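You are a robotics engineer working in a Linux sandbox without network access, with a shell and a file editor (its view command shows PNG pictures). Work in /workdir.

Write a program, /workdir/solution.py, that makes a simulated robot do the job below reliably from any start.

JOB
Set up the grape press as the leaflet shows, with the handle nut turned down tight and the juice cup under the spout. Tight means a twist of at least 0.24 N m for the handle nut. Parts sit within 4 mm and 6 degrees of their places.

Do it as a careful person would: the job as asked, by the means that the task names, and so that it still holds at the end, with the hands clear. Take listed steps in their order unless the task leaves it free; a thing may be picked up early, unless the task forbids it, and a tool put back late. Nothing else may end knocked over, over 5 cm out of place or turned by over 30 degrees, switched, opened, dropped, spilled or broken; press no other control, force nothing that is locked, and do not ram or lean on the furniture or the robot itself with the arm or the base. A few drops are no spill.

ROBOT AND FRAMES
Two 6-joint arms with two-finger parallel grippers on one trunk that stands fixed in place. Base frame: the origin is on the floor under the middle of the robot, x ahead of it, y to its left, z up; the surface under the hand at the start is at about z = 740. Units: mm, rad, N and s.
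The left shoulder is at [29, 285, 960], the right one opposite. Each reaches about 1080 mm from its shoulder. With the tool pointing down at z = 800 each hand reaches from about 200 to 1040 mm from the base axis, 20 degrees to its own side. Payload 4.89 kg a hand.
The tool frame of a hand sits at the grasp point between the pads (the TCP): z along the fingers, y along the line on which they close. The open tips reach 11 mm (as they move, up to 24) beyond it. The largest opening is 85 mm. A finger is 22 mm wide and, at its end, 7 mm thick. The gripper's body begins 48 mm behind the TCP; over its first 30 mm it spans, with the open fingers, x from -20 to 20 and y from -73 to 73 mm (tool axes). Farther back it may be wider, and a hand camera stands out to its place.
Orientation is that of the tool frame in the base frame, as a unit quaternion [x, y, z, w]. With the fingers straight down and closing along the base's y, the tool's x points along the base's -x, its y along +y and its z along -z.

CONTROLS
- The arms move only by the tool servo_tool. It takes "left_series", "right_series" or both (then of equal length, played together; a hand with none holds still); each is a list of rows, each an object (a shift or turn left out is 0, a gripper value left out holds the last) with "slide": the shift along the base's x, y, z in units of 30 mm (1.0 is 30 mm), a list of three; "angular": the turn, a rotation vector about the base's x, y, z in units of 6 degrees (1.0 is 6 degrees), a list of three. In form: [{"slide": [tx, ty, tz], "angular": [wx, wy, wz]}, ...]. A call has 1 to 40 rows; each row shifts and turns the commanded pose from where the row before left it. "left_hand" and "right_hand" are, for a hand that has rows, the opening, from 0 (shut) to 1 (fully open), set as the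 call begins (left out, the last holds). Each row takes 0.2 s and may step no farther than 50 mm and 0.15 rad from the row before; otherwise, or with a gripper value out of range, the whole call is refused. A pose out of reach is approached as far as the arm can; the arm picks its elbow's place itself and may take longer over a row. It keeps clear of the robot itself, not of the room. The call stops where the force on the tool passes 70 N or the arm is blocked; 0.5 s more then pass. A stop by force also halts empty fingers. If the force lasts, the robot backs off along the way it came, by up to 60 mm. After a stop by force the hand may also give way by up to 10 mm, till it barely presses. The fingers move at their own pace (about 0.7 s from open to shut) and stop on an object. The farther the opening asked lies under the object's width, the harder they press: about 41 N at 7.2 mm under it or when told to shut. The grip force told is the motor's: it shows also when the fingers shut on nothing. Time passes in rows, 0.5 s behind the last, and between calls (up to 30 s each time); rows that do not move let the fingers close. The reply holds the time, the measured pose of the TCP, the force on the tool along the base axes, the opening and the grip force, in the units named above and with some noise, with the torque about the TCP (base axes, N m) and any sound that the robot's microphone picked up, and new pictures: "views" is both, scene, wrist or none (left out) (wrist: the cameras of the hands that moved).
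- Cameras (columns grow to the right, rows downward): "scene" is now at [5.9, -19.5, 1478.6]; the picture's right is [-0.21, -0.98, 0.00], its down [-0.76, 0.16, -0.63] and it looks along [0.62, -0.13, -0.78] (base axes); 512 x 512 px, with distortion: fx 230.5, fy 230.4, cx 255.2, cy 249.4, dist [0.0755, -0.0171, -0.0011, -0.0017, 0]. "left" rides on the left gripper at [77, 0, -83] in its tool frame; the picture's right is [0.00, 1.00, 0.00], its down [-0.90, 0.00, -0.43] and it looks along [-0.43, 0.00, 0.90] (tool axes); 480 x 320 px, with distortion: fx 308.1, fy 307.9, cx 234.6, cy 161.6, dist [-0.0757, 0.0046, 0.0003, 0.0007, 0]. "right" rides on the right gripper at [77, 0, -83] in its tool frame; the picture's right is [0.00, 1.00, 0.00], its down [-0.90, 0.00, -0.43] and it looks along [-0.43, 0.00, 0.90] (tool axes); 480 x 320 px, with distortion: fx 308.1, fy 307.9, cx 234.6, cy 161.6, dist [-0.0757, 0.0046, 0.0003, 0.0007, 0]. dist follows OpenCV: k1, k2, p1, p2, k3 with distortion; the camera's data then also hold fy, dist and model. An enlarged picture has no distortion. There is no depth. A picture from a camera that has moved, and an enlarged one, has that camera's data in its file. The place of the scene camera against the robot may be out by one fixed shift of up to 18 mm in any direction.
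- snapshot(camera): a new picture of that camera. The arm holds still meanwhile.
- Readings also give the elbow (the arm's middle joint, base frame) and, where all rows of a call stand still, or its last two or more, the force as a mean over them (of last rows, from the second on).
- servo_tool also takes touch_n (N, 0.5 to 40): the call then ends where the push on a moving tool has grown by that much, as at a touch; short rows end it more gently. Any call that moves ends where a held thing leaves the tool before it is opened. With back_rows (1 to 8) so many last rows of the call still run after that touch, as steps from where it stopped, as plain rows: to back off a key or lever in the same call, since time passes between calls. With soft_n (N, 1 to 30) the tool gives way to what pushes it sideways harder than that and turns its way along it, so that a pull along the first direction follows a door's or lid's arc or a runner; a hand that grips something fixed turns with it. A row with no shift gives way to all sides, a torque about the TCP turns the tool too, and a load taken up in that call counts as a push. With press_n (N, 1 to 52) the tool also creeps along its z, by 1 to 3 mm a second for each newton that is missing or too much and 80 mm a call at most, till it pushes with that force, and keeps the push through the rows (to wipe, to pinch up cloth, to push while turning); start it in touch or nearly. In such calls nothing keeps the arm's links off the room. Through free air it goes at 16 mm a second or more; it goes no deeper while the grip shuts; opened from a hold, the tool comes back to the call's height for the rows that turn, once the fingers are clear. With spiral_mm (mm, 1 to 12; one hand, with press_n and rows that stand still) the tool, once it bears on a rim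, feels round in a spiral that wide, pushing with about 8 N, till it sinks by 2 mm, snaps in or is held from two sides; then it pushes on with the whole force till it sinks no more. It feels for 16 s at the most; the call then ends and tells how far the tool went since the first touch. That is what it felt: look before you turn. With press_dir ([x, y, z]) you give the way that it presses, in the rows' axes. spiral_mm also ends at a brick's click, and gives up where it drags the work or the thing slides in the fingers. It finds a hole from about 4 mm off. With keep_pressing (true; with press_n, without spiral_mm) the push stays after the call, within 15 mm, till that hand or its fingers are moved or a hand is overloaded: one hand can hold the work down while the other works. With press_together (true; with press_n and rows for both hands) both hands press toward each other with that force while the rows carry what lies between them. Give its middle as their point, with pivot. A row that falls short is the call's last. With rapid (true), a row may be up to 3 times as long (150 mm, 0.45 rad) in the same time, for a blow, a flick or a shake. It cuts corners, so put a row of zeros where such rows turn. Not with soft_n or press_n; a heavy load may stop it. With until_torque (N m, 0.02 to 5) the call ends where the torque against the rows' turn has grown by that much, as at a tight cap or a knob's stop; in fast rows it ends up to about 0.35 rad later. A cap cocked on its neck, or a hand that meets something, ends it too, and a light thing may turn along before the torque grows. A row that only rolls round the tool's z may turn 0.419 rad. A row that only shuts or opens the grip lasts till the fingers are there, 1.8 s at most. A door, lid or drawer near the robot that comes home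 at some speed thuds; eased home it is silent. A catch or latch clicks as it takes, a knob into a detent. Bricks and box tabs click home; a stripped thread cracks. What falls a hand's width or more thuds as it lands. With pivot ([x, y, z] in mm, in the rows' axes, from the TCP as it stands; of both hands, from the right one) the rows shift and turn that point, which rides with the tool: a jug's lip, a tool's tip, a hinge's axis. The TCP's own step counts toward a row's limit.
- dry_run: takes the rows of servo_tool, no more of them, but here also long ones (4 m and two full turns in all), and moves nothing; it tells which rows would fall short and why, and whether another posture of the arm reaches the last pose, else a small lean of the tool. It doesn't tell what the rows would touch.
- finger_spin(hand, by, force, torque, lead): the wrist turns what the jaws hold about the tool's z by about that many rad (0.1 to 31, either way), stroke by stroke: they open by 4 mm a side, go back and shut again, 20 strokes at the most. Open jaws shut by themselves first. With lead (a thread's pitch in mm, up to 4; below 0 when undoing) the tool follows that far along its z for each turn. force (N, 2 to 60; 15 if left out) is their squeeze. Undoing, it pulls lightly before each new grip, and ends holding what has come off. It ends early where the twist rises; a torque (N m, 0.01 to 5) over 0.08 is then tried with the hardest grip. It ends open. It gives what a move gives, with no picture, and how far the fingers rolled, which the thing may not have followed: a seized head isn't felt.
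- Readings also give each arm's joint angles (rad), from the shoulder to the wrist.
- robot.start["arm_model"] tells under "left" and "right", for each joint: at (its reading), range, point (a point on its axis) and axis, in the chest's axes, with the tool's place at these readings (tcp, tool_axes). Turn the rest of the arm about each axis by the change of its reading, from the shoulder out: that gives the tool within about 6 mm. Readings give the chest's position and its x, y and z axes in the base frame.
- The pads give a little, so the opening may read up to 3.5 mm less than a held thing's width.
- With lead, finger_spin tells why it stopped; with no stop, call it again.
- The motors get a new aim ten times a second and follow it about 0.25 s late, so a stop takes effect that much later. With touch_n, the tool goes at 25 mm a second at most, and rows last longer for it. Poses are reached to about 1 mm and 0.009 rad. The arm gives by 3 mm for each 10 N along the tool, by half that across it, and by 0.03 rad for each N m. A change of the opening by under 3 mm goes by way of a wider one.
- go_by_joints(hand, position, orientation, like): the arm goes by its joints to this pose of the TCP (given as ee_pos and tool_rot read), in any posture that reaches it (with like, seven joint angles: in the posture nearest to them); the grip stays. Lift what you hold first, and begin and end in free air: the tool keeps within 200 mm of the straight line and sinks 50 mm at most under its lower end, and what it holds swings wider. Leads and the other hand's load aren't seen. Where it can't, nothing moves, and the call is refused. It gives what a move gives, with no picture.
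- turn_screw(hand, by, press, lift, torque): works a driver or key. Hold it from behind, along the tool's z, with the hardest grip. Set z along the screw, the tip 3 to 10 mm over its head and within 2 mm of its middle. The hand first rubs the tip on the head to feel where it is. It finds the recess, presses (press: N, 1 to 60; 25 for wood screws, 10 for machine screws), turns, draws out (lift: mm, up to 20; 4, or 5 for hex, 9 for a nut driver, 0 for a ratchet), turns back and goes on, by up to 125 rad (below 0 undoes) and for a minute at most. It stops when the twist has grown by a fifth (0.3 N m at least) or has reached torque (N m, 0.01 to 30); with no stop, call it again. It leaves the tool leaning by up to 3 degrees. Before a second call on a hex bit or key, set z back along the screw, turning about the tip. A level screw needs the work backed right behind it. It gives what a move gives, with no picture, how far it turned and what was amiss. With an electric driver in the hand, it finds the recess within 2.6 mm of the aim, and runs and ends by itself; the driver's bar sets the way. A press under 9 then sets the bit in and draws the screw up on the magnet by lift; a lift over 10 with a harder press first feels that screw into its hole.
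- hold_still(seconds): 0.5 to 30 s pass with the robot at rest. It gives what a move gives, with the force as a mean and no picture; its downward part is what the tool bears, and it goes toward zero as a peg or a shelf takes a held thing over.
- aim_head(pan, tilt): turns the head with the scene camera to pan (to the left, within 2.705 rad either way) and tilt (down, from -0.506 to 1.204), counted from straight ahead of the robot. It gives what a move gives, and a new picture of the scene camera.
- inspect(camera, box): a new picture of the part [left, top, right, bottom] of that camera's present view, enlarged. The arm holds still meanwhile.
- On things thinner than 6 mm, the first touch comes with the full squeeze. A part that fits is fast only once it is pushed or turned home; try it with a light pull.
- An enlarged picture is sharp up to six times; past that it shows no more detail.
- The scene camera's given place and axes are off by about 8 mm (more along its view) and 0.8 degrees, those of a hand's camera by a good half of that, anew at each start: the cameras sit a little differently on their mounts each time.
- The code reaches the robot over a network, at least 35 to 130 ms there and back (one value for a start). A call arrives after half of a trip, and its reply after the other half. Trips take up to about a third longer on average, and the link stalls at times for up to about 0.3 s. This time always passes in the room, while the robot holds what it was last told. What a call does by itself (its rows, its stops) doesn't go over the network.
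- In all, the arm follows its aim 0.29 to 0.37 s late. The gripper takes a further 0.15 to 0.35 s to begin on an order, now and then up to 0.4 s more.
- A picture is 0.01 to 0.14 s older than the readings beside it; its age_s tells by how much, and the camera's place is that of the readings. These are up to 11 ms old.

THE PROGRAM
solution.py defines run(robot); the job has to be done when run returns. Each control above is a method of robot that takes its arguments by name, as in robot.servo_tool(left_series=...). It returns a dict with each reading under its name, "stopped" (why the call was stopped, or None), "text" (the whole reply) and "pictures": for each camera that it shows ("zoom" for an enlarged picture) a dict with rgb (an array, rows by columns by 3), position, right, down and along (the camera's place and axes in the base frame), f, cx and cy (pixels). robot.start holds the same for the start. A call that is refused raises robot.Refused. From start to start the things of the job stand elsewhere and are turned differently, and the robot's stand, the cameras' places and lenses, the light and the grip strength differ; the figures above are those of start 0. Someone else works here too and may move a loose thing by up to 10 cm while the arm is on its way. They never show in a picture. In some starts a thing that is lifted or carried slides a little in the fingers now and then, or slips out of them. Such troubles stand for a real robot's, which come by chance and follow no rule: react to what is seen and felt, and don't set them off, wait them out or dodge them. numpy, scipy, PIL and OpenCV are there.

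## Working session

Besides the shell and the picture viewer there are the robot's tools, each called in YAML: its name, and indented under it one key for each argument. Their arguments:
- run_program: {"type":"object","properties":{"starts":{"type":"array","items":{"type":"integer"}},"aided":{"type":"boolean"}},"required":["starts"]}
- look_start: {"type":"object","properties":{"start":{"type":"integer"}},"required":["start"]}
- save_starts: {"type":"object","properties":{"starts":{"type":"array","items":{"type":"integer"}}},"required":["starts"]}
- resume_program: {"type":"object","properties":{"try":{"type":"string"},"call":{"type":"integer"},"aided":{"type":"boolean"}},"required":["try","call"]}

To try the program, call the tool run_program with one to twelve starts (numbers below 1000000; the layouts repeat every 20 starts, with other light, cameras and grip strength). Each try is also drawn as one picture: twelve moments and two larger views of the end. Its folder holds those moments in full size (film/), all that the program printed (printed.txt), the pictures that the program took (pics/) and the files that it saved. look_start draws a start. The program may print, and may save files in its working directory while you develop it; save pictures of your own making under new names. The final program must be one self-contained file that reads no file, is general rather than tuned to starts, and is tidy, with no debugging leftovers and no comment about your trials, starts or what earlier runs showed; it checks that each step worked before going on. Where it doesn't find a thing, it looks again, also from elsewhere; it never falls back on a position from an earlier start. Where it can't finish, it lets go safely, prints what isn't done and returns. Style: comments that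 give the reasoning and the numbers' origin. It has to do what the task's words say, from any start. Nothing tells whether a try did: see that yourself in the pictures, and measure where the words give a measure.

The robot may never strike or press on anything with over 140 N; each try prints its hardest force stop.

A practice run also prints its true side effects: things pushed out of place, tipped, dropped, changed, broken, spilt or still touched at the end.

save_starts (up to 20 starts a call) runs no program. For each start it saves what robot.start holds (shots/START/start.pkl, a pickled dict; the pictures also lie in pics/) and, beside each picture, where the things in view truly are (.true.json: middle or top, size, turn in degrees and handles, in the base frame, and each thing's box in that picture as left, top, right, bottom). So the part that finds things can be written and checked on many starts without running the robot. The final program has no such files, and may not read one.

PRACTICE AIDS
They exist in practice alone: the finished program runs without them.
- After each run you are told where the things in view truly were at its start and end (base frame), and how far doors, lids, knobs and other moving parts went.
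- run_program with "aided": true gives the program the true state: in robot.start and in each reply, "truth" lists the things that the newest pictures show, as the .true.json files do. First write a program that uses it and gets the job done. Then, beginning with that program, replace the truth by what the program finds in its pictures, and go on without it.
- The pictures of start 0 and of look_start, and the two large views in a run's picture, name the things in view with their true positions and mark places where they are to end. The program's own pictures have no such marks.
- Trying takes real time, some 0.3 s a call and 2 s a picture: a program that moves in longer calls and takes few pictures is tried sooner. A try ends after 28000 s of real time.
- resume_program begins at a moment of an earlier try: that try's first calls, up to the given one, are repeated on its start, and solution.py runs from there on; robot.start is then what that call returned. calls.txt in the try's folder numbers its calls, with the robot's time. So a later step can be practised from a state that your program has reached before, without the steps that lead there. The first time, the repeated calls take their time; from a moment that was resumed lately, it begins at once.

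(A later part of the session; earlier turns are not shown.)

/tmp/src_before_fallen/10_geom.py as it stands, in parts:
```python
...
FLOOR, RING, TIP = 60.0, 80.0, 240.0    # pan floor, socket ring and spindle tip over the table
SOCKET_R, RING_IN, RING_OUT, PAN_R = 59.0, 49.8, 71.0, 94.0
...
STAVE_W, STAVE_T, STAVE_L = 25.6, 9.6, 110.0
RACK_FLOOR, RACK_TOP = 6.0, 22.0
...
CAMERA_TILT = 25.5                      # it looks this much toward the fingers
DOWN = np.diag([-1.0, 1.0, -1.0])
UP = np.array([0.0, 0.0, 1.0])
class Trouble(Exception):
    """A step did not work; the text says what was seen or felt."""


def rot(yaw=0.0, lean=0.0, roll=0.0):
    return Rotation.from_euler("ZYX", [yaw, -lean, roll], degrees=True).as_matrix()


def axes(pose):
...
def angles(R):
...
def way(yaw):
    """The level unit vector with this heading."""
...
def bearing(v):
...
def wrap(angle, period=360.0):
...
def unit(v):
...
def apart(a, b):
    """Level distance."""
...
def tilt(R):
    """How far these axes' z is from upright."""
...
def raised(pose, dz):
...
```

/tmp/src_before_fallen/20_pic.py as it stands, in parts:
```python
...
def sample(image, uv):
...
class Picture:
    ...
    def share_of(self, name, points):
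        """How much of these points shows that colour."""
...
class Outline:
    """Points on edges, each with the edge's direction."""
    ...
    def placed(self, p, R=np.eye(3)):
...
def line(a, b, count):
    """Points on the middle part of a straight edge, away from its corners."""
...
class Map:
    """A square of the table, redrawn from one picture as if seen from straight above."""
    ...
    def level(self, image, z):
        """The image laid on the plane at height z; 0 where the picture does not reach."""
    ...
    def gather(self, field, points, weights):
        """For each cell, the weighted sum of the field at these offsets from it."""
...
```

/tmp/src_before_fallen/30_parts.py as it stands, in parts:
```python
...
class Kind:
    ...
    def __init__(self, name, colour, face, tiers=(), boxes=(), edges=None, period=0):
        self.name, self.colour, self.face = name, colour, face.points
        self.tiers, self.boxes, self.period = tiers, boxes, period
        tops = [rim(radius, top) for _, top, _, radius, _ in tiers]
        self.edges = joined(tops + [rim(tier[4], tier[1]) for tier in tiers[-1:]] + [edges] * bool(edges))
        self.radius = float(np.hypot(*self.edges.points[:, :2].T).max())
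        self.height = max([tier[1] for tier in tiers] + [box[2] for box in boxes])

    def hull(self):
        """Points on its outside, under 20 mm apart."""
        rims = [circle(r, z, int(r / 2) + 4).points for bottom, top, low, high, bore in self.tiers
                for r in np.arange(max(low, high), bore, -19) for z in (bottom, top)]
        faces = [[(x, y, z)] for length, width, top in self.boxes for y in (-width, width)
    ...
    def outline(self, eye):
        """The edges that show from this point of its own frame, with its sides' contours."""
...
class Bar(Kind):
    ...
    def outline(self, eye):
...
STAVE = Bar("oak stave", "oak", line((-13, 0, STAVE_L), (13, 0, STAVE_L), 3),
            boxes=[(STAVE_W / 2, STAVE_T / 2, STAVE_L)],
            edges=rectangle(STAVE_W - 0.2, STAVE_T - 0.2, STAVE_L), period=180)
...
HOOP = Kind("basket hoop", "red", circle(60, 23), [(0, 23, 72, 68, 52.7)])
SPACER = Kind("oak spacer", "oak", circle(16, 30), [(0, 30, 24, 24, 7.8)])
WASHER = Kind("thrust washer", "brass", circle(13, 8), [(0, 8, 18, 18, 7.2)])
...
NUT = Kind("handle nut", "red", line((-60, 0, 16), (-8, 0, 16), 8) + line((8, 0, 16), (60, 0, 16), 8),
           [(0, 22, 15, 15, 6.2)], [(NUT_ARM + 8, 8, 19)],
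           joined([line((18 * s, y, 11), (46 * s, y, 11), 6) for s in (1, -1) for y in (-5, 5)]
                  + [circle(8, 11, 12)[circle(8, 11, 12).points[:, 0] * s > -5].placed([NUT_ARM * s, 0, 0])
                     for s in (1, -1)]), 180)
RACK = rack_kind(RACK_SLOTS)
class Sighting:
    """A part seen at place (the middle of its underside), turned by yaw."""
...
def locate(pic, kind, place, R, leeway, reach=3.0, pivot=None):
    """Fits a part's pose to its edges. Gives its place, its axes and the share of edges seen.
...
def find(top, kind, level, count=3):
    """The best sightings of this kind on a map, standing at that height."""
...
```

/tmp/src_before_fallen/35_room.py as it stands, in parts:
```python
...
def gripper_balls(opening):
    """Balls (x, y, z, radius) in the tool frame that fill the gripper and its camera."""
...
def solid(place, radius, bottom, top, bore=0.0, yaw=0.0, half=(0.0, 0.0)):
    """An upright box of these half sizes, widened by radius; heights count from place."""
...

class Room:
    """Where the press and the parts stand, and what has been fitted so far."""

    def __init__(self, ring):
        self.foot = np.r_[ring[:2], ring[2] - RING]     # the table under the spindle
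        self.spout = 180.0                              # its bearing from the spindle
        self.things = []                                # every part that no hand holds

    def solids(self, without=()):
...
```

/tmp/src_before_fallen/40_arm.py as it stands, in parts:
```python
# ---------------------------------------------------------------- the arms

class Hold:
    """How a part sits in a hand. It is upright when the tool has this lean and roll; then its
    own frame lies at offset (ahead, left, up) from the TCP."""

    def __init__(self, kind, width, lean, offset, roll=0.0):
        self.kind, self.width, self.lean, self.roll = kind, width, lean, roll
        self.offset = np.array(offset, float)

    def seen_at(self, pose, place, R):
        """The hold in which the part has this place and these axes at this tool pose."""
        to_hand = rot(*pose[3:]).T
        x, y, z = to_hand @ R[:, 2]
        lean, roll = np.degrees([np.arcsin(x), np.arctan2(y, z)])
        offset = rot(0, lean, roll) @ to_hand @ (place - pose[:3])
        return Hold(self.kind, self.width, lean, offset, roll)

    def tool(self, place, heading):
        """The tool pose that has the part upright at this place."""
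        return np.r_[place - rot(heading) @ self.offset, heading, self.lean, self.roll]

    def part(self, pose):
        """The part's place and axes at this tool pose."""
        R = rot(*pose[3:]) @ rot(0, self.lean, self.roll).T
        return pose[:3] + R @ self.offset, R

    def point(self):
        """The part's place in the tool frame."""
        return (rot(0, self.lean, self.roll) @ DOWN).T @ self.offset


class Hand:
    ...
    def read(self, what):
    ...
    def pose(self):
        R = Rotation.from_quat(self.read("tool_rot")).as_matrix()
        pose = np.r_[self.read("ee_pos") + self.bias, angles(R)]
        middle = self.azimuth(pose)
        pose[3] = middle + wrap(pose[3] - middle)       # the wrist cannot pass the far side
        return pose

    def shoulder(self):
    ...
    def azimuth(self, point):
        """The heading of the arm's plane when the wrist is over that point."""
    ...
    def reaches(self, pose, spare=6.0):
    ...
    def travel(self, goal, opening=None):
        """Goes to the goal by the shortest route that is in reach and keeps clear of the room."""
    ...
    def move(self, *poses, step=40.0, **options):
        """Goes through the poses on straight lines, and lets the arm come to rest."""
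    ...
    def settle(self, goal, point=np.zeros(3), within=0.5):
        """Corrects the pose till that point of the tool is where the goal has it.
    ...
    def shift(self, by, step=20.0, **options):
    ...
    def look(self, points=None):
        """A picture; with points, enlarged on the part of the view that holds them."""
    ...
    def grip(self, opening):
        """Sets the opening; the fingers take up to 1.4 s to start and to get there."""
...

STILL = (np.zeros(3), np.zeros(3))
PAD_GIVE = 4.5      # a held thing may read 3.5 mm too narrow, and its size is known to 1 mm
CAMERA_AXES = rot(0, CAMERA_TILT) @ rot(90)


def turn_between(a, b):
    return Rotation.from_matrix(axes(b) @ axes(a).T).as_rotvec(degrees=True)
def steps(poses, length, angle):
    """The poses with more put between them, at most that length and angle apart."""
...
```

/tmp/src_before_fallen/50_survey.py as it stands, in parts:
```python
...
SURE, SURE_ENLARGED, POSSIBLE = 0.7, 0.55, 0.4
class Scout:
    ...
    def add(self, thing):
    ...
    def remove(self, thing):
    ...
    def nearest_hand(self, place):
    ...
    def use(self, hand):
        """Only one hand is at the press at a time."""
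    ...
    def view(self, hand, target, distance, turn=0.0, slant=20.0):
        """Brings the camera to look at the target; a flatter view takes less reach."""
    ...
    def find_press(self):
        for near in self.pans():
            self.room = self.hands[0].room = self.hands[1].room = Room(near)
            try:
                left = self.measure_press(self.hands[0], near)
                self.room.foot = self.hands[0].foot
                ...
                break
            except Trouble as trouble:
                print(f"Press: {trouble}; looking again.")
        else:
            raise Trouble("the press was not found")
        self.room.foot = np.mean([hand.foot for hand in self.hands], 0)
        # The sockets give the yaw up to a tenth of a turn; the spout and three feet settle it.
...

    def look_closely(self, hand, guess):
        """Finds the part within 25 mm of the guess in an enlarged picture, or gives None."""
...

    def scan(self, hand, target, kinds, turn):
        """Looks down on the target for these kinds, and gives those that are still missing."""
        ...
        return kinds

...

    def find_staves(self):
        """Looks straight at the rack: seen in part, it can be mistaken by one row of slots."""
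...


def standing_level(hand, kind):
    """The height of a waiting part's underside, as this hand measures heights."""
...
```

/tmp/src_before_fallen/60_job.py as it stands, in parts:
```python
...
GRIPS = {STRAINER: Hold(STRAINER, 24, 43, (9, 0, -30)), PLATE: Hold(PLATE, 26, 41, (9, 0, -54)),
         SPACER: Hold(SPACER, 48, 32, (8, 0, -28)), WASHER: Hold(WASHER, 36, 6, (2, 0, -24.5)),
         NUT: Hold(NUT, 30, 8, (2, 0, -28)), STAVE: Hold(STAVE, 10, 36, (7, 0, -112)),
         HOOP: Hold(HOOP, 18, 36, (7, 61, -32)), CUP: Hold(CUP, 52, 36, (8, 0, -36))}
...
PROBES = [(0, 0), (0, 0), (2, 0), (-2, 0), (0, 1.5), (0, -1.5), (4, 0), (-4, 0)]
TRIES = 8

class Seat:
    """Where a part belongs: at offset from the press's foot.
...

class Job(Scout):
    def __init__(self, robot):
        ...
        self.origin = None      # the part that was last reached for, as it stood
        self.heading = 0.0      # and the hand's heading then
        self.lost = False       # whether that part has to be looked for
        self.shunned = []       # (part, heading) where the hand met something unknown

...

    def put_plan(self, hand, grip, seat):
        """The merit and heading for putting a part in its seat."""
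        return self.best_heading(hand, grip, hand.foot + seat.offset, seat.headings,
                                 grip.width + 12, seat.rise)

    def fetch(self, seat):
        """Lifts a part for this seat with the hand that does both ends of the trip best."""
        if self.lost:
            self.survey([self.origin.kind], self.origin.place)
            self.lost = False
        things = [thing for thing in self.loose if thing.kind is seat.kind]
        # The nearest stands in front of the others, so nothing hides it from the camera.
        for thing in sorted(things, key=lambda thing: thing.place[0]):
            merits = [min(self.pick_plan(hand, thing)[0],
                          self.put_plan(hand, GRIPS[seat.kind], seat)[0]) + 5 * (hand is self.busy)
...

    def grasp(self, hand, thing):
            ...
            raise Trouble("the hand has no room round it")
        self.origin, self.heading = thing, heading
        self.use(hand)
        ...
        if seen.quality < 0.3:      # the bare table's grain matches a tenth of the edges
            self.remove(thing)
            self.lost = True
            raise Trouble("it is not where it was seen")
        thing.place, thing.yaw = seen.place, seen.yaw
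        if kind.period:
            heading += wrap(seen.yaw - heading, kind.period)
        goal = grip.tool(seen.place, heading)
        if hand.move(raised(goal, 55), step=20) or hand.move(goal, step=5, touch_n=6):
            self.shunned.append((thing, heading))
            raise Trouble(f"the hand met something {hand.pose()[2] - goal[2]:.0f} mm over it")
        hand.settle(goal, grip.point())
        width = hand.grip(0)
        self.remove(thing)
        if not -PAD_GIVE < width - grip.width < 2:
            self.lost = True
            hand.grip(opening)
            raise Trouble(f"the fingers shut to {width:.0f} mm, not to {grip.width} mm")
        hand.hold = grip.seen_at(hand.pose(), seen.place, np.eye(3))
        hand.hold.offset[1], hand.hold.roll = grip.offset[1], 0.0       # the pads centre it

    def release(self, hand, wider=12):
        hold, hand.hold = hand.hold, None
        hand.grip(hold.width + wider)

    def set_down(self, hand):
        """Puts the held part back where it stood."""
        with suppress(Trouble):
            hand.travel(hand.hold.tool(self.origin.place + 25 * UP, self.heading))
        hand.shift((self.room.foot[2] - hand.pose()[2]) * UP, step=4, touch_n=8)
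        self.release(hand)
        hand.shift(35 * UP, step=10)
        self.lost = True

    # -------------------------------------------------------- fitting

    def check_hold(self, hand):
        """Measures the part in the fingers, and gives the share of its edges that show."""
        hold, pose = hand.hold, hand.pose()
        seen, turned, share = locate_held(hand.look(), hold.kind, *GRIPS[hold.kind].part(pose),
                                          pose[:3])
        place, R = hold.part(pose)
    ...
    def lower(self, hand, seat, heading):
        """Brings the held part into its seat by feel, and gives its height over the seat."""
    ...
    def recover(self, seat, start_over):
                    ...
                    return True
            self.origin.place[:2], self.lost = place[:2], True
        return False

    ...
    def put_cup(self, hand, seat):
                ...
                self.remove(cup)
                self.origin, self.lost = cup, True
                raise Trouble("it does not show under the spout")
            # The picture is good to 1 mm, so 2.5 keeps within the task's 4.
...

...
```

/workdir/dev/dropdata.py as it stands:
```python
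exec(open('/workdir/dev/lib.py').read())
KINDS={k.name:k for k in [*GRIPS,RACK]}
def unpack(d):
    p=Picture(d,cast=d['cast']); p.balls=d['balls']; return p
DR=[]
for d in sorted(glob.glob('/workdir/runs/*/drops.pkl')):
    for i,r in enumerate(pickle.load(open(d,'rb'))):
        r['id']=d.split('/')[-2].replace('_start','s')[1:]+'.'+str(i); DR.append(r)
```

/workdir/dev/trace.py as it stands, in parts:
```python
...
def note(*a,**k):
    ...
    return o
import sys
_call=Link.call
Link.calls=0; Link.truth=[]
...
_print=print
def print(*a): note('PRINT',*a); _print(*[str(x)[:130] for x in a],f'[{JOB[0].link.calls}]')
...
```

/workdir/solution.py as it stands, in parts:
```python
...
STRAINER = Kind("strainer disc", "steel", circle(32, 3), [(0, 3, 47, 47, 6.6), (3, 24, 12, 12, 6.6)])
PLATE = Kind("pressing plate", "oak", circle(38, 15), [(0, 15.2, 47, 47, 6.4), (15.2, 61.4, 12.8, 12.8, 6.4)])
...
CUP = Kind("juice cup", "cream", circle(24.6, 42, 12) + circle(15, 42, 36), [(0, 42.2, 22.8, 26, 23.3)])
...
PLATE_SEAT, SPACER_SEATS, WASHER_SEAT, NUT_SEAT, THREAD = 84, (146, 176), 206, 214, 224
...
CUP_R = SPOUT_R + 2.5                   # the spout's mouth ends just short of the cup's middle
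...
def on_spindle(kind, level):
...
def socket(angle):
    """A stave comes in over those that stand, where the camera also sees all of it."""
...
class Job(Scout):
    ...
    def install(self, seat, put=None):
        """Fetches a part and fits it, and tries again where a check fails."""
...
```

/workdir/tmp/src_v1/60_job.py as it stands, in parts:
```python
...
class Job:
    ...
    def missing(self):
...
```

```bash
cd /workdir && cat > src/32_lying.py <<'E'


# ---------------------------------------------------------------- parts that lie any way up

EITHER_END_UP = (STAVE, SPACER, WASHER, NUT)


def postures(kind):
    """Axes for the ways in which it can lie, so close that its edges move by 8 mm at most."""
    step = min(15.0, np.degrees(8 / kind.size))
    spins = {STAVE: range(0, 180, 45), NUT: range(0, 180, 20)}.get(kind, (0,))
    # The hoop's two sides cannot be told apart by their outline; it is taken as right way up.
    most = 90 if kind in (*EITHER_END_UP, HOOP) else 180
    return [rot(yaw, lean) @ rot(spin) for lean in np.linspace(0, most, int(most / step) + 2)
            for yaw in np.arange(0, 360, step / max(np.sin(np.radians(lean)), 0.01))
            for spin in spins]


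def match_postures(pics, kind, near, table, vacant):
    """For each posture, its best score and place, with its middle within 50 mm of near.

    Pictures and outlines are laid on the level plane through near, where any shift of the part
    is a shift in that plane. vacant tells which middles are not taken by a known part."""
    def laid(pic, points):
        return pic.p + (points - pic.p) * (near[2] - pic.p[2]) / (points[..., 2:] - pic.p[2])

    cell, half = 2.5, kind.height / 2 * UP
    side = np.arange(-50, 51, cell)
    middles = np.stack(np.meshgrid(side, side, side), -1).reshape(len(side), -1, 3) + near
    maps = [Map(pic, near, kind.size + 80, cell) for pic in pics]
    colours = [top.level(top.pic.colour(kind.colour), near[2])[0] for top in maps]
    cells = [(laid(top.pic, middles)[..., 1::-1] - top.xy[0, 0, ::-1]) / cell for top in maps]
    hull, free = kind.hull() - half, vacant(middles)
    for R in postures(kind):
        place, score = near - R @ half, 0.0
        for pic, top, colour, where in zip(pics, maps, colours, cells):
            edges = kind.outline(R.T @ (pic.p - place)).placed(place, R)
            points, ahead = laid(pic, edges.points), laid(pic, edges.points + edges.tangents)
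            match = top.match(Outline(points - near * (1, 1, 0), unit(ahead - points + 1e-9)))
            tint = top.gather(colour, laid(pic, kind.core @ R.T + place) - near, 1 / len(kind.core))
            score = score + sample(np.maximum(match, 0) * tint, where)
        score *= free & (middles[..., 2] + (hull @ R[2]).min() > table - 4)
        yield score.max(), middles.reshape(-1, 3)[score.argmax()] - R @ half, R


def find_lying(pics, kind, near, table, others):
    """The quality, place and axes of the part that shows best in three views of near.

    others are the middles of the known parts of its kind."""
    def vacant(middles):
        return np.linalg.norm(middles[..., None, :] - np.reshape(others, (-1, 3)),
                              axis=-1).min(-1, initial=np.inf) > 12

    def fitted(place, R, leeway):
        # One view leaves the depth open, so the views take turns.
        for reach, pic in product((5, 3, 2), pics):
            middle = place + R[:, 2] * kind.height / 2
            place, R, share = locate(pic, kind, place, R, leeway, reach, middle)
            shares.append(share * min(1.0, pic.share_of(kind.colour, kind.core @ R.T + place) / 0.7))
        # The press or the rack may hide it from one of the views.
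        return np.mean(sorted(shares[-3:])[1:]) * vacant(middle), place, R

    shares = []
    matches = sorted(match_postures(pics, kind, near, table, vacant), key=lambda match: -match[0])
    quality, place, R = max((fitted(place, R, (2, 2, 2, 3, 3, 6 * bool(kind.period)))
                             for _, place, R in matches[:16]), key=lambda found: found[0])
    middle = place + R[:, 2] * kind.height / 2
    if kind is STAVE and middle[2] < table + STAVE_T / 2 + 3 and abs(R[2, 1]) > 0.95:
        # So low it can only lie flat, which fixes its slope better than the pictures do.
        R = rot(bearing(R[:, 2]) + 90, 0, 90)
        place = np.r_[middle[:2], table + STAVE_T / 2] - R[:, 2] * STAVE_L / 2
        _, place, R = fitted(place, R, (2, 0, 2, 0, 2, 0))
    return quality, place, R
E
python - <<'E'
import re
s=open('/workdir/src/30_parts.py').read()
s=s.replace('''        self.height = max([tier[1] for tier in tiers] + [box[2] for box in boxes])
''','''        self.height = max([tier[1] for tier in tiers] + [box[2] for box in boxes])
        self.size = max(self.radius, self.height / 2)
        # Points inside it, which have its colour from any side.
        self.core = (self.face * (1, 1, 0) + tiers[0][1] / 2 * UP if tiers
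                     else line((0, 0, 0), self.height * UP, 12).points)
''')
open('/workdir/src/30_parts.py','w').write(s)
E
cat > /tmp/t.py <<'E'
exec(open('/workdir/dev/dropdata.py').read())
import time
rng=np.random.default_rng(1)
for r in DR[int(sys.argv[1])::2]:
    if len(r['close'])<3: continue
    t=r['truth'][0]; kind=KINDS[r['kind']]; c=np.array(t['centre']); pics=[unpack(d) for d in r['close']]
    others=[p+kind.height/2*UP for n,p,y in r['things'] if n==kind.name]+[p for n,p in r['fallen'] if n==kind.name]
    t0=time.time(); q,place,R=find_lying(pics,kind,c+rng.uniform(-25,25,3),r['foot'][2],others)
    print(r['id'],kind.name[:9],'q %.2f'%q,'err',np.round(place+R[:,2]*kind.height/2-c,1),'tilt %.0f/%s'%(tilt(R),t.get('tilt')),'%.0fs'%(time.time()-t0),flush=True)
E
export OMP_NUM_THREADS=1; (timeout 570 python /tmp/t.py 0 > /tmp/o0 2>&1 & timeout 570 python /tmp/t.py 1 > /tmp/o1 2>&1; wait); sort -k2,3 /tmp/o0 /tmp/o1
```

```text
24s1.6 basket ho q 0.82 err [-0.3 -1.1 -0.6] tilt 42/42 15s
24s12.4 basket ho q 0.82 err [ 1.1 -1.7  0. ] tilt 42/42 18s
24s15.3 basket ho q 0.83 err [-0.7 -0.1  0.1] tilt 42/42 17s
24s4.1 basket ho q 0.81 err [1.1 0.5 0.3] tilt 46/46 18s
24s1.2 oak space q 0.94 err [ 0.3 -0.6 -0.6] tilt 90/90 4s
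24s15.2 oak space q 0.85 err [0.7 0.2 0.1] tilt 5/174 4s
24s8.3 oak space q 0.95 err [ 1.2  0.9 -1.2] tilt 90/90 3s
24s1.1 oak stave q 0.54 err [-2.4 55.8 11.3] tilt 91/79 27s
24s1.5 oak stave q 0.95 err [0.5 1.4 0.2] tilt 91/90 25s
24s12.0 oak stave q 0.93 err [-0.7 -0.6 -0.2] tilt 90/90 29s
24s12.3 oak stave q 0.72 err [-0.  -1.6 -0.2] tilt 90/90 24s
24s12.6 oak stave q 0.97 err [-0.9  1.3  2.5] tilt 99/81 25s
24s15.0 oak stave q 0.94 err [ 1.2 -2.8  3.2] tilt 87/90 26s
24s15.5 oak stave q 0.99 err [ 0.9 -0.3  0. ] tilt 90/90 28s
24s15.6 oak stave q 0.86 err [ 0.5 -1.3  0. ] tilt 90/90 29s
24s4.2 oak stave q 0.95 err [ 0.3 -1.6  0.3] tilt 90/90 23s
24s4.3 oak stave q 0.93 err [ 0.9 -1.4  0.3] tilt 90/90 26s
24s4.7 oak stave q 0.93 err [-0.3 -1.2  1. ] tilt 88/90 19s
24s8.0 oak stave q 0.97 err [ 0.7 -0.8  1.4] tilt 91/90 21s
24s8.1 oak stave q 0.55 err [ -1.4 -28.1   9.2] tilt 59/117 23s
24s8.4 oak stave q 0.37 err [-70.3  38.5  48.7] tilt 42/90 20s
24s1.3 pressing  q 0.94 err [-1.6  0.9  0.9] tilt 126/126 10s
24s12.5 pressing  q 0.97 err [ 1.4 -1.6 -0.3] tilt 126/126 14s
24s15.1 pressing  q 0.96 err [ 0.1 -0.2  0.6] tilt 0/0 15s
24s8.5 pressing  q 0.90 err [-0.9  0.4  1. ] tilt 126/126 10s
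24s1.0 strainer  q 0.79 err [ 0.4  0.3 -1. ] tilt 76/75 13s
24s12.7 strainer  q 0.89 err [-0.4 -1.8 -1.3] tilt 0/0 15s
24s15.7 strainer  q 0.88 err [ 1.2 -0.6 -1.7] tilt 152/152 12s
24s4.0 strainer  q 0.87 err [ 1.2 -1.2 -1. ] tilt 0/0 12s
24s8.6 strainer  q 0.93 err [ 0.9 -0.7 -0.6] tilt 174/174 9s
```

```bash
cd /workdir && python - <<'E'
def sub(f,a,b):
    s=open(f).read(); assert s.count(a)==1,(f,a,s.count(a)); open(f,'w').write(s.replace(a,b))
sub('src/32_lying.py','table + STAVE_T / 2 + 3 and','table + STAVE_T and')

# room
s=open('src/35_room.py').read()
i=s.index('class Room:')
s=s[:i]+'''def gaps(points, solids):
    """How far each point is from the nearest of the solids."""
    x, y, yaw, half_x, half_y, radius, bore, bottom, top = np.reshape(solids, (-1, 9)).T
    dx, dy, z = points[..., :1] - x, points[..., 1:2] - y, points[..., 2:3]
    along, across = dx * np.cos(yaw) + dy * np.sin(yaw), dy * np.cos(yaw) - dx * np.sin(yaw)
    out = np.hypot(np.maximum(np.abs(along) - half_x, 0), np.maximum(np.abs(across) - half_y, 0))
    beside, over = np.maximum(out - radius, bore - out), np.maximum(z - top, bottom - z)
    return np.hypot(np.maximum(beside, 0), np.maximum(over, 0)).min(-1, initial=np.inf)


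class Room:
    """Where the press and the parts stand, and what has been fitted so far."""

    def __init__(self, ring):
        self.foot = np.r_[ring[:2], ring[2] - RING]     # the table under the spindle
        self.spout = 180.0                              # its bearing from the spindle
        self.things = []                                # every standing part that no hand holds

    def press(self):
        """The solids of the pan, its floor, the spindle, the spout and the three legs."""
        foot, spout = self.foot, self.spout
        return [solid(foot, PAN_R + 2, 45, RING, RING_IN), solid(foot, RING_IN, 45, FLOOR),
                solid(foot, 6, FLOOR, TIP),
                solid(foot + 105 * way(spout), 6, 52, 68, 0, spout, (16, 0)),
                *(solid(foot + 100 * way(spout + a), 19, 0, 60) for a in (60, 180, 300))]

    def solids(self, without=()):
        return np.array(self.press() + [one for thing in self.things if thing not in without
                                        for one in thing.solids()])

    def clearance(self, balls, solids):
        """The least gap between the balls and the solids, the table and the leaflet."""
        high = balls[:, 2] - self.foot[2]
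        # The leaflet's foot is 180 to 200 mm behind the spindle, and it leans back by over 1 in 5.
        leaflet = 165 + 0.2 * high + (balls[:, :3] - self.foot) @ way(self.spout)
        return float((np.min([gaps(balls, solids), high, leaflet], 0) - balls[:, 3]).min())

    def stray_patches(self, pic, kind, target):
        """The middles of patches of the kind's colour and size that nothing known accounts for."""
        top, z = Map(pic, target, 330, 4.0), self.foot[2] + 25
        patch = top.level(pic.colour(kind.colour), z)[0] > 0.5
        alike = [one for thing in self.things for one in thing.solids()
                 if thing.kind.colour == kind.colour and thing.kind is not RACK]
        points = np.c_[top.xy[patch], np.full(patch.sum(), z)]
        rays = points + np.arange(-25, 220, 8)[:, None, None] * (pic.p - points) / (pic.p[2] - z)
        patch[patch] = gaps(rays, alike + self.press() * (kind.colour == "red")).min(0) > 4
        count, labels = cv2.connectedComponents(patch.astype(np.uint8))
        # A smaller patch is a fringe or a print; a larger one is the floor or furniture.
        return [np.r_[top.xy[labels == i].mean(0), z] for i in range(1, count)
                if 250 < (labels == i).sum() * top.cell ** 2 < 10 * kind.size ** 2]
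'''
open('src/35_room.py','w').write(s)

# arm
f='src/40_arm.py'
sub(f,'''own frame lies at offset (ahead, left, up) from the TCP."""

    def __init__(self, kind, width, lean, offset, roll=0.0):
        self.kind, self.width, self.lean, self.roll = kind, width, lean, roll
''','''own frame lies at offset (ahead, left, up) from the TCP, turned by spin from the heading."""

    def __init__(self, kind, width, lean, offset, roll=0.0, spin=0.0):
        self.kind, self.width, self.lean, self.roll, self.spin = kind, width, lean, roll, spin
''')
sub(f,'return Hold(self.kind, self.width, lean, offset, roll)','return Hold(self.kind, self.width, lean, offset, roll, self.spin)')
sub(f,'return pose[:3] + R @ self.offset, R\n','return pose[:3] + R @ self.offset, R @ rot(self.spin)\n')
sub(f,'''        pose = np.r_[self.read("ee_pos") + self.bias, angles(R)]
        middle = self.azimuth(pose)
        pose[3] = middle + wrap(pose[3] - middle)       # the wrist cannot pass the far side
        return pose
''','''        return self.pose_of(self.read("ee_pos") + self.bias, R)

    def pose_of(self, tcp, R):
        pose, middle = np.r_[tcp, angles(R)], self.azimuth(tcp)
        pose[3] = middle + wrap(pose[3] - middle)       # the wrist cannot pass the far side
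        return pose
''')
sub(f,'''STILL = (np.zeros(3), np.zeros(3))
PAD_GIVE = 4.5      # a held thing may read 3.5 mm too narrow, and its size is known to 1 mm
CAMERA_AXES = rot(0, CAMERA_TILT) @ rot(90)


''','')
sub(f,'''the arms

''','''the arms

STILL = (np.zeros(3), np.zeros(3))
PAD_GIVE = 4.5      # a held thing may read 3.5 mm too narrow, and its size is known to 1 mm
CAMERA_AXES = rot(0, CAMERA_TILT) @ rot(90)


''')

# survey
f='src/50_survey.py'
s=open(f).read()
i,j=s.index('    def scan('),s.index('    def find_staves')
s=s[:i]+'''    def sweep(self, near=None):
        """Looks down near that place and then over all the table; gives hands and their maps."""
        # A view covers some 600 by 350 mm beside the fingers; these overlap round the press.
        targets = [self.room.foot + (dx, dy, 0) for dx, dy in (
            (-150, -130), (30, -180), (-150, 130), (10, 270), (-150, -300), (-150, 300))]
        if near is not None:
            targets.insert(0, np.r_[near[:2], self.room.foot[2]])
        for turn, target in product((0, 45, -45), targets):
            hand = self.hands[int(target[1] < self.room.foot[1])]
            try:
                self.view(hand, target, 450, turn - hand.azimuth(target))
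            except Trouble as trouble:
                print(f"Survey: {trouble}; looking from elsewhere.")
                continue
            yield hand, Map(hand.look(), target, 330, 1.5)

    def strangers(self, hand, top, kind):
        """What looks like a standing part of this kind on the map, and is not known yet."""
        count = 3 + sum(thing.kind is kind for thing in self.room.things)
        for seen in find(top, kind, standing_level(hand, kind), count):
            if seen.quality > POSSIBLE and all(apart(seen.place, thing.place) > 15
                                               for thing in self.room.things):
                yield seen

    def survey(self, kinds):
        """Finds a standing part for each of these kinds."""
        for hand, top in self.sweep():
            for kind in dict.fromkeys(kinds):
                for seen in self.strangers(hand, top, kind):
                    if kind in kinds and seen.quality < SURE:
                        seen = self.look_closely(hand, seen)
                    if kind in kinds and seen and seen.quality > SURE_ENLARGED:
                        kinds.remove(kind)
                        self.add(seen)
            if not kinds:
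                return
        raise Trouble("not found: " + ", ".join(kind.name for kind in kinds))

    def leads(self, kind, near):
        """Places where the middle of a part that was lost near there may be, likely ones first."""
        below = [np.r_[near[:2], self.room.foot[2] + 45]]
        if apart(near, self.room.foot) < PAN_R:
            below += [below[0] + 85 * UP, below[0] + 160 * UP]      # it may lie on the press
        for hand, top in self.sweep(near):
            if kind is not STAVE:       # any corner of the rack looks like one stave's end
                yield from (seen.place + kind.height / 2 * UP
                            for seen in self.strangers(hand, top, kind))
            patches = self.room.stray_patches(top.pic, kind, top.xy.mean((0, 1)))
            yield from sorted(patches, key=lambda patch: apart(patch, near))[:3]
            yield from below

    def search(self, kind, near):
        """Finds a lost part however it lies. Gives the hand that saw it, its place and axes."""
        others = [thing.place + kind.height / 2 * UP
                  for thing in self.room.things if thing.kind is kind]
        box = (kind.size + 35) * np.vstack([np.eye(3), -np.eye(3)])
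        tried = []
        for lead in self.leads(kind, near):
            if any(np.linalg.norm(lead - other) < 30 for other in tried):
                continue
            tried.append(lead)
            hand, pics = self.nearest_hand(lead), []
            with suppress(Trouble):
                for turn, slant in ((0, 12), (60, 33), (-60, 33)):
                    self.view(hand, lead, 330, turn, slant)
                    pics.append(hand.look(lead + box))
                quality, place, R = find_lying(pics, kind, lead, hand.foot[2], others)
                if quality > SURE:
                    return hand, place, R
        raise Lost(f"the {kind.name} was not found again")

'''+s[j:]
open(f,'w').write(s)
sub('src/10_geom.py','''was seen or felt."""
''','''was seen or felt."""


class Lost(Trouble):
    """A part cannot be had back as things stand."""
''')

# job
f='src/60_job.py'
sub(f,'TRIES = 8','TRIES = 10')
sub(f,'''class Job(Scout):''','''def pinches(kind):
    """Holds with the pads at their usual place, at each lean that the part's shape allows.

    A stave can also be taken by its narrow sides."""
    usual = GRIPS[kind]
    sides = [(usual.width, 0)] + [(STAVE_W, 90)] * (kind is STAVE)
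    for (width, spin), lean in product(sides, range(-85, 86, 10)):
        # The pads' middle lies 13 mm beyond the TCP.
        offset = usual.offset + 13 * (rot(0, usual.lean) - rot(0, lean)) @ UP
        hold, balls = Hold(kind, width, lean, offset, spin=spin), gripper_balls(width + 20)
        pose, solids = hold.tool(np.zeros(3), 0), Sighting(kind, np.zeros(3), spin).solids()
        if all((gaps((balls[:, :3] - back * UP) @ axes(pose).T + pose[:3], solids)
                > balls[:, 3]).all() for back in (0, 15, 30)):
            yield hold


def resting(hold):
    """The hold to aim by when a part is set down: its lowest point counts as its place.

    Camera and wrist keep the tool from lying flatter than this over the table. What it lacks,
    the part is left tipped by, and all but the stave tip back from 40 degrees."""
    lean = hold.lean if hold.kind is STAVE else np.clip(hold.lean, -62, 45)
    tip = rot(0, lean - hold.lean)
    lowest = ((hold.kind.hull() + hold.offset) @ tip[2]).min()
    return Hold(hold.kind, hold.width, lean, [*(tip @ hold.offset)[:2], lowest], hold.roll)


class Job(Scout):''')
sub(f,'''        self.heading = 0.0      # and the hand's heading then
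        self.lost = False       # whether that part has to be looked for
''','''        self.missing = {}       # for each lost part, as it last stood: where to look for it
        self.fresh = False      # whether the last of those is yet to be looked for
''')
sub(f,'''        if self.lost:
            self.survey([self.origin.kind], self.origin.place)
            self.lost = False
        things = [thing for thing in self.loose if thing.kind is seat.kind]
        # The nearest stands in front of the others, so nothing hides it from the camera.
        for thing in sorted(things, key=lambda thing: thing.place[0]):
''','''        # Where a lost part cannot be had at once, taking its fellows away first may lay it open.
        if self.missing and (self.fresh or not self.waiting(seat.kind)):
            self.regain()
        for thing in self.waiting(seat.kind):
''')
sub(f,'''    def fetch(self, seat):''','''    def waiting(self, kind):
        """The loose parts of this kind, nearest first: it hides the others from the camera."""
        return sorted((thing for thing in self.loose if thing.kind is kind),
                      key=lambda thing: thing.place[0])

    def fetch(self, seat):''')
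sub(f,'self.origin, self.heading = thing, heading','self.origin = thing')
sub(f,'''            self.remove(thing)
            self.lost = True
            raise Trouble("it is not where it was seen")''','''            self.remove(thing)
            self.miss(thing.place)
            raise Trouble("it is not where it was seen")''')
s=open(f).read()
i,j=s.index('        width = hand.grip(0)\n        self.remove(thing)'),s.index('    # -------------------------------------------------------- fitting')
s=s[:i]+'''        self.remove(thing)
        self.shut(hand, grip, seen.place, np.eye(3), opening)

    def shut(self, hand, grip, place, R, opening):
        """Shuts the fingers on a part that has this place and these axes."""
        width = hand.grip(0)
        if not -PAD_GIVE < width - grip.width < 2:
            self.miss(place)
            hand.grip(opening)
            raise Trouble(f"the fingers shut to {width:.0f} mm, not to {grip.width} mm")
        hand.hold = grip.seen_at(hand.pose(), place, R)
        hand.hold.offset[1], hand.hold.roll = grip.offset[1], 0.0       # the pads centre it

    def release(self, hand, wider=12):
        hold, hand.hold = hand.hold, None
        hand.grip(hold.width + wider)

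    # -------------------------------------------------------- parts that get away

    def miss(self, near):
        self.missing[self.origin], self.fresh = near, True

    def left_at(self, place):
        """Notes that the part has left the fingers there."""
        if self.origin.kind is STAVE and apart(place, self.origin.place) < 15:
            # It has likely gone into its slot; the next reach for it will tell.
            self.missing.pop(self.origin, None)
            self.add(self.origin)
        else:
            self.miss(place)

    def rest_plan(self, hand, hold):
        """The merit, heading and seat for putting the part back where it last stood."""
        origin, seat = self.origin, Seat(hold.kind, self.origin.place - hand.foot, 0, 25)
        if hold.kind is STAVE:
            seat = Seat(STAVE, seat.offset, RACK_TOP - RACK_FLOOR, 25,
                        origin.yaw + hold.spin + np.array([0, 180]))
        elif hold.kind.period:
            seat.headings = origin.yaw + np.array([0, 180])
        return *self.put_plan(hand, resting(hold), seat, 6), seat

    def set_down(self, hand):
        """Puts the held part back where it last stood, or else down where it is."""
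        _, heading, seat = self.rest_plan(hand, hand.hold)
        if heading is not None:
            with suppress(Trouble):
                hand.travel(resting(hand.hold).tool(self.origin.place + seat.rise * UP, heading))
                if seat.mouth:
                    self.lower(hand, seat, heading)
        hand.shift((self.room.foot[2] - hand.pose()[2]) * UP, step=4, touch_n=8)
        self.left_at(hand.hold.part(hand.pose())[0])
        self.release(hand, 6 if seat.mouth else 16)
        hand.shift(35 * UP, step=10)

    def pinch_plans(self, hand, kind, place, R):
        """Ways to take a lying part so that it can be stood up.

        Each is a merit, the hold, the part's frame for it, and the tool's way in."""
        frames, solids = [(place, R)], self.room.solids()
        if kind in EITHER_END_UP:
            frames.append((place + kind.height * R[:, 2], R @ rot(0, 0, 180)))
        for hold in pinches(kind):
            merit = self.rest_plan(hand, hold)[0] - abs(hold.lean - resting(hold).lean)
            for (place, R), turn in product(frames, range(0, 360, kind.period or 15)):
                frame = R @ rot(turn - hold.spin)
                tool = frame @ rot(0, hold.lean)
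                if merit == -np.inf or tilt(tool) > 60:
                    continue
                pose = hand.pose_of(place - frame @ hold.offset, tool @ DOWN)
                # What lies flat is taken by the fingers' corners, just off the table.
                balls = hand.balls(pose, hold.width)
                lift = max(0, hand.foot[2] + 2.5 - balls[balls[:, 3] == 1, 2].min())
                pose = raised(pose, lift)
                back = np.r_[pose[:3] + 70 * tool[:, 2], pose[3:]]
                path = [raised(back, 100), back, pose]
                if not all(hand.reaches(one, 15) for one in path):
                    continue
                room = [self.room.clearance(hand.balls(one, hold.width + 20), solids)
                        for one in steps(path, 15, 90)]
                if min(room) > 0:
                    yield (merit + min(room[-4], 25) - lift - tilt(tool) / 3
                           - abs(pose[3] - hand.azimuth(pose)) / 15, hold, (place, R), path)

    def stand_up(self, seer, place, R):
        """Takes a part that does not stand as it should, and puts it back where it last stood."""
        plans = [(*plan, hand) for hand in self.hands for plan in
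                 self.pinch_plans(hand, self.origin.kind, place + hand.foot - seer.foot, R)]
        if not plans:
            raise Lost(f"no hand can take the {self.origin.kind.name} as it lies")
        _, hold, frame, (over, back, goal), hand = max(plans, key=lambda plan: plan[0])
        self.use(hand)
        hand.travel(over, hold.width + 20)
        self.miss(place)
        if hand.move(back, goal, step=5, touch_n=6):
            raise Trouble("the hand met something on its way to where it lies")
        hand.settle(goal)
        self.shut(hand, hold, *frame, hold.width + 20)
        # Going out the way it came also draws the part from under the pan.
        hand.move(raised(goal, 8), raised(back, 8), step=5, touch_n=15)
        self.set_down(hand)

    def regain(self):
        """Looks for the part that was lost last, and makes it a waiting part again."""
        self.origin, near = list(self.missing.items())[-1]
        kind, self.fresh = self.origin.kind, False
        hand, place, R = self.search(kind, near)
        # The search is good to 3 degrees and 3 mm.
        if tilt(R) > 5 or abs(place[2] - standing_level(hand, kind)) > 4:
            self.stand_up(hand, place, R)
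            raise Trouble(f"it lay at {tilt(R):.0f} degrees, and has been put back")
        del self.missing[self.origin]
        self.add(Sighting(kind, np.r_[place[:2], standing_level(hand, kind)], bearing(R[:, 0])))

'''+s[j:]
open(f,'w').write(s)
sub(f,'''    def put_plan(self, hand, grip, seat):''','''    def put_plan(self, hand, grip, seat, wider=12):''')
sub(f,'grip.width + 12, seat.rise)','grip.width + wider, seat.rise)')
sub(f,'            self.origin.place[:2], self.lost = place[:2], True\n','            self.left_at(place)\n')
sub(f,'''                self.origin, self.lost = cup, True
''','''                self.miss(place)
''')
sub(f,'''            except Trouble as trouble:
                print(f"{seat.kind.name}: {trouble}")
''','''            except Trouble as trouble:
                if isinstance(trouble, Lost) and not self.waiting(seat.kind):
                    raise
                print(f"{seat.kind.name}: {trouble}")
''')
E
grep -n "self.lost\|self.heading" src/*.py
cat > /tmp/t.py <<'E'
exec(open('/workdir/dev/dropdata.py').read())
for k in GRIPS: print(k.name,[(h.lean,h.spin) if h.spin else h.lean for h in pinches(k)])
for r in DR:
    if not r['truth']: continue
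    t=r['truth'][0]; kind=KINDS[r['kind']]; c=np.array(t['centre'])
    room=Room(r['foot']+RING*UP); room.spout=r['spout']; room.things=[Sighting(KINDS[n],p,y) for n,p,y in r['things']]
    p=unpack(r['wide'][0]); P=sorted(room.stray_patches(p,kind,r['near']),key=lambda p:apart(p,r['near']))
    print(r['id'],kind.name[:9],[round(apart(x,c)) for x in P])
E
python /tmp/t.py
```

```text
src/60_job.py:32:        self.headings = headings
strainer disc [-85, -75, -65, -55, -45, -35, -25, -15, -5, 5, 15, 25, 35, 45, 55, 65, 75, 85]
pressing plate [-85, -75, -65, -55, -45, -35, -25, -15, -5, 5, 15, 25, 35, 45, 55, 65, 75, 85]
oak spacer [-85, -75, -65, -55, -45, -35, -25, -15, -5, 5, 15, 25, 35, 45, 55, 65, 75, 85]
thrust washer [-85, -75, -65, -55, -45, -35, -25, -15, -5, 5, 15, 25, 35, 45, 55, 65, 75, 85]
handle nut [-65, -55, -45, -35, -25, -15, -5, 5, 15, 25, 35, 45, 55, 65, 75]
oak stave [-85, -75, -65, -55, -45, -35, -25, -15, -5, 5, 15, 25, 35, 45, 55, 65, 75, 85, (-85, 90), (-75, 90), (-65, 90), (-55, 90), (-45, 90), (-35, 90), (-25, 90), (-15, 90), (-5, 90), (5, 90), (15, 90), (25, 90), (35, 90), (45, 90), (55, 90), (65, 90), (75, 90), (85, 90)]
basket hoop [-55, -45, -35, -25, -15, -5, 5, 15, 25, 35, 45, 55]
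juice cup [-85, -75, -65, -55, -45, -35, -25, -15, -5, 5, 15, 25, 35, 45, 55, 65, 75, 85]
24s1.0 strainer  []
24s1.1 oak stave [6, 85, 123, 101, 286, 250]
24s1.2 oak space [1, 170, 176, 317, 330, 344]
24s1.3 pressing  [21, 263, 361, 382, 413]
24s1.5 oak stave [39, 58, 79, 163, 237, 316, 345]
24s1.6 basket ho [28, 245, 235, 309, 266, 297]
24s12.0 oak stave [3, 71, 87, 208, 372]
24s12.1 oak space [369, 485, 365]
24s12.3 oak stave [11, 149, 184, 190, 290, 233, 335]
24s12.4 basket ho [21, 175, 199, 243, 267, 321, 255, 292, 329, 265, 306]
24s12.5 pressing  [12, 341, 382, 390, 389, 367]
24s12.6 oak stave [145, 14, 115, 229, 377, 322, 371]
24s12.7 strainer  [319]
24s15.0 oak stave [10, 101, 191, 265]
24s15.1 pressing  [8, 523, 429]
24s15.2 oak space [216, 67, 4, 114, 411, 111, 510, 200]
24s15.3 basket ho [20, 184, 242, 280, 272, 318, 293, 301, 344]
24s15.5 oak stave [6, 158, 176, 174, 311, 278]
24s15.6 oak stave [160, 71, 1, 149, 99, 345, 206]
24s15.7 strainer  []
24s4.0 strainer  []
24s4.1 basket ho [27, 183, 229, 277, 265, 323, 303, 283, 302]
24s4.2 oak stave [4, 135, 153, 268, 320, 352]
24s4.3 oak stave [9, 92, 117, 215, 286, 317]
24s4.4 oak space [788, 737, 647, 543, 717, 554]
24s4.5 pressing  [1431, 1445, 1741, 1219]
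24s4.7 oak stave [20, 136, 249, 309, 341]
24s8.0 oak stave [1, 103, 103, 191, 186, 238, 351, 381]
24s8.1 oak stave [43, 206, 217, 370]
24s8.3 oak space [1, 319, 357, 421, 232, 229]
24s8.4 oak stave [44, 138, 170, 138, 334, 187, 330, 217]
24s8.5 pressing  [347, 340, 445, 481]
24s8.6 strainer  []
```

```bash
cd /workdir && python - <<'E'
def sub(f,a,b):
    s=open(f).read(); assert s.count(a)==1,(f,a,s.count(a)); open(f,'w').write(s.replace(a,b))
sub('src/50_survey.py','''            if any(np.linalg.norm(lead - other) < 30 for other in tried):
                continue
''','''            if len(tried) == 20 or any(np.linalg.norm(lead - other) < 30 for other in tried):
                continue
''')
s=open('dev/trace.py').read()
s=s.replace("import sys\n",'''_fl=find_lying
def find_lying(pics,kind,near,table,others):
    o=_fl(pics,kind,near,table,others); T=[t for t in JOB[0].link.truth if t['name']==kind.name]
    mid=o[1]+o[2][:,2]*kind.height/2; t=min(T,key=lambda t:np.linalg.norm(t['centre']-mid)) if T else None
    for i,p in enumerate(pics): note('lying' if i==0 else 'lyin+',kind.name,'q',o[0],'mid',mid,'tilt',tilt(o[2]),'truth',t and (t['centre']-mid),t and t.get('tilt'),pic=p,kind=kind.name,place=o[1],R=o[2],q=o[0])
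    return o
_shut=Job.shut
def shut(self,hand,grip,place,R,opening):
    odd=grip is not GRIPS[grip.kind]
    if odd: note('pinch',hand.name,grip.kind.name,'lean',grip.lean,'spin',grip.spin,'pose',hand.pose(),pic=hand.look(),kind=grip.kind.name,place=place,R=R)
    _shut(self,hand,grip,place,R,opening)
    if odd: note('width',hand.read('width'))
Job.shut=shut
_rel=Job.release
def release(self,hand,*a):
    if sys._getframe(1).f_code.co_name=='set_down':
        place,R=hand.hold.part(hand.pose()); note('setdown',hand.hold.kind.name,'pose',hand.pose(),'part',place-self.origin.place,'tilt',tilt(R),pic=hand.look(),kind=hand.hold.kind.name,place=place,R=R)
    _rel(self,hand,*a)
Job.release=release
import sys
''')
open('dev/trace.py','w').write(s)
E
cat > dev/sabotage.py <<'E'

ORDER=[SPACER,STAVE,PLATE,HOOP,CUP,STAVE,STRAINER,NUT,WASHER]
def work(job):
    job.find_press(); job.survey([STRAINER, PLATE, RACK, HOOP, SPACER, SPACER, WASHER, NUT, CUP]); job.find_staves()
    rng=np.random.default_rng(int(abs(job.room.foot[0]*1000)))
    for n,kind in enumerate(ORDER):
        seat=socket(18) if kind is STAVE else Seat(CUP,CUP_R*way(job.room.spout),0,60,[job.room.spout+180]) if kind is CUP else on_spindle(kind,{NUT:THREAD,WASHER:WASHER_SEAT}.get(kind,150))
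        state=[0]
        def put(hand,seat):
            if state[0]:
                job.set_down(hand); job.missing.clear()
                if job.origin not in job.loose: job.add(job.origin)
                return _print('OK',kind.name,job.link.calls)
            state[0]=1; hold=hand.hold; foot=hand.foot; o=job.origin.place; u=unit((o-foot)*(1,1,0)); hd=hand.pose()[3]
            if kind in (SPACER,PLATE,CUP):
                fake=Hold(kind,hold.width,hold.lean,hold.offset); g=hold.tool(o+25*UP,hand.azimuth(o)+rng.choice([-80,80])); g[4]-=rng.uniform(80,95); g[2]=foot[2]+(75 if kind is PLATE else 55)
            elif kind in (HOOP,STRAINER): g=hold.tool(foot+(94+rng.uniform(0.1,0.5)*kind.radius)*u+125*UP,hand.azimuth(foot))
            elif kind is STAVE: g=hold.tool(o-rng.uniform(10,40 if n<3 else 120)*u+130*UP,hd)
            else: g=hold.tool(o+(120+60*rng.random())*UP-20*u,hd); g[4]+=rng.uniform(10,40)
            hand.travel(g); hand.hold=None; hand.grip(hold.width+25); hand.hold=hold; hand.grip(0)
        try: job.install(seat,put)
        except Trouble as e:
            print('FAILED',kind.name,e); job.missing.clear()
            if job.busy.hold: job.set_down(job.busy); job.missing.clear()
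Job.work=work
E
cat src/*.py dev/trace.py dev/sabotage.py > solution.py; python -c "exec(open('solution.py').read())"
```

```text
(no output)
```

run_program:
  starts: [2]
  aided: true

```text
start 2: the program ran to its end; ended at 1032 s after 475 calls; force stops 0; side effects: none; picture: runs/026_start2/film.png
truly, at the start (base frame, mm): strainer disc middle [637.0, 72.0, 752.0], turned 80.0 degrees; pressing plate middle [714.0, -305.0, 771.0], turned 94.0 degrees; oak spacer middle [832.0, 212.0, 755.0], turned -140.0 degrees; oak spacer middle [617.0, -34.0, 755.0], turned 75.0 degrees; thrust washer middle [628.0, -352.0, 744.0], turned 4.0 degrees; oak stave middle [743.0, 141.0, 801.0], turned 178.0 degrees; oak stave middle [782.0, 139.0, 801.0], turned 178.0 degrees; oak stave middle [822.0, 137.0, 801.0], turned 178.0 degrees; oak stave middle [862.0, 136.0, 801.0], turned 178.0 degrees; oak stave middle [902.0, 134.0, 801.0], turned 178.0 degrees; oak stave middle [740.0, 89.0, 801.0], turned 178.0 degrees; oak stave middle [780.0, 87.0, 801.0], turned 178.0 degrees; oak stave middle [820.0, 85.0, 801.0], turned 178.0 degrees; oak stave middle [860.0, 84.0, 801.0], turned 178.0 degrees; oak stave middle [900.0, 82.0, 801.0], turned 178.0 degrees; basket hoop middle [884.0, -286.0, 751.0], turned 82.0 degrees
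truly, at the end (base frame, mm): strainer disc middle [743.0, -20.0, 788.0], turned 52.0 degrees; pressing plate middle [714.0, -305.0, 771.0], turned 94.0 degrees; oak spacer middle [832.0, 212.0, 755.0], turned -140.0 degrees; oak spacer middle [608.0, -54.0, 755.0], turned -94.0 degrees; thrust washer middle [581.0, -323.0, 744.0], turned 15.0 degrees; oak stave middle [737.0, 141.0, 801.0], turned 175.0 degrees; oak stave middle [778.0, 139.0, 801.0], turned 177.0 degrees; oak stave middle [818.0, 137.0, 801.0], turned 177.0 degrees; oak stave middle [858.0, 135.0, 801.0], turned 177.0 degrees; oak stave middle [898.0, 133.0, 801.0], turned 177.0 degrees; oak stave middle [819.0, 17.0, 745.0], turned -108.0 degrees; oak stave middle [696.0, 77.0, 745.0], turned 9.0 degrees; oak stave middle [814.0, 85.0, 801.0], turned 177.0 degrees; oak stave middle [854.0, 83.0, 801.0], turned 177.0 degrees; oak stave middle [895.0, 81.0, 801.0], turned 177.0 degrees; basket hoop middle [885.0, -287.0, 751.0], turned 134.0 degrees
oak spacer: the fingers have closed on less than they held [56]
OK oak spacer 78
oak stave: the fingers have closed on less than they held [93]
oak stave: it lay at 4 degrees, and has been put back [156]
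OK oak stave 172
pressing plate: the left arm has no clear way to [ 719. -298.  815.] [183]
OK pressing plate 190
basket hoop: the fingers have closed on less than they held [200]
basket hoop: it lay at 46 degrees, and has been put back [222]
OK basket hoop 247
juice cup: the fingers have closed on less than they held [257]
juice cup: the fingers have closed on less than they held [263]
juice cup: it lay at 86 degrees, and has been put back [288]
OK juice cup 313
oak stave: the fingers have closed on less than they held [326]
oak stave: no hand can take the oak stave as it lies [342]
OK oak stave 359
strainer disc: the fingers have closed on less than they held [373]
FAILED strainer disc no hand can take the strainer disc as it lies [384]
handle nut: the hand met something 19 mm over it [388]
handle nut: the hand met something 19 mm over it [393]
handle nut: the hand met something 19 mm over it [398]
handle nut: the hand met something 19 mm over it [403]
handle nut: the hand met something 19 mm over it [408]
handle nut: the hand met something 19 mm over it [413]
handle nut: the hand met something 19 mm over it [418]
handle nut: the hand met something 19 mm over it [423]
handle nut: the hand met something 19 mm over it [428]
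handle nut: the fingers have closed on less than they held [439]
FAILED handle nut 10 tries with the handle nut failed [441]
thrust washer: the fingers have closed on less than they held [453]
OK thrust washer 474
The press is set up. [474]
```

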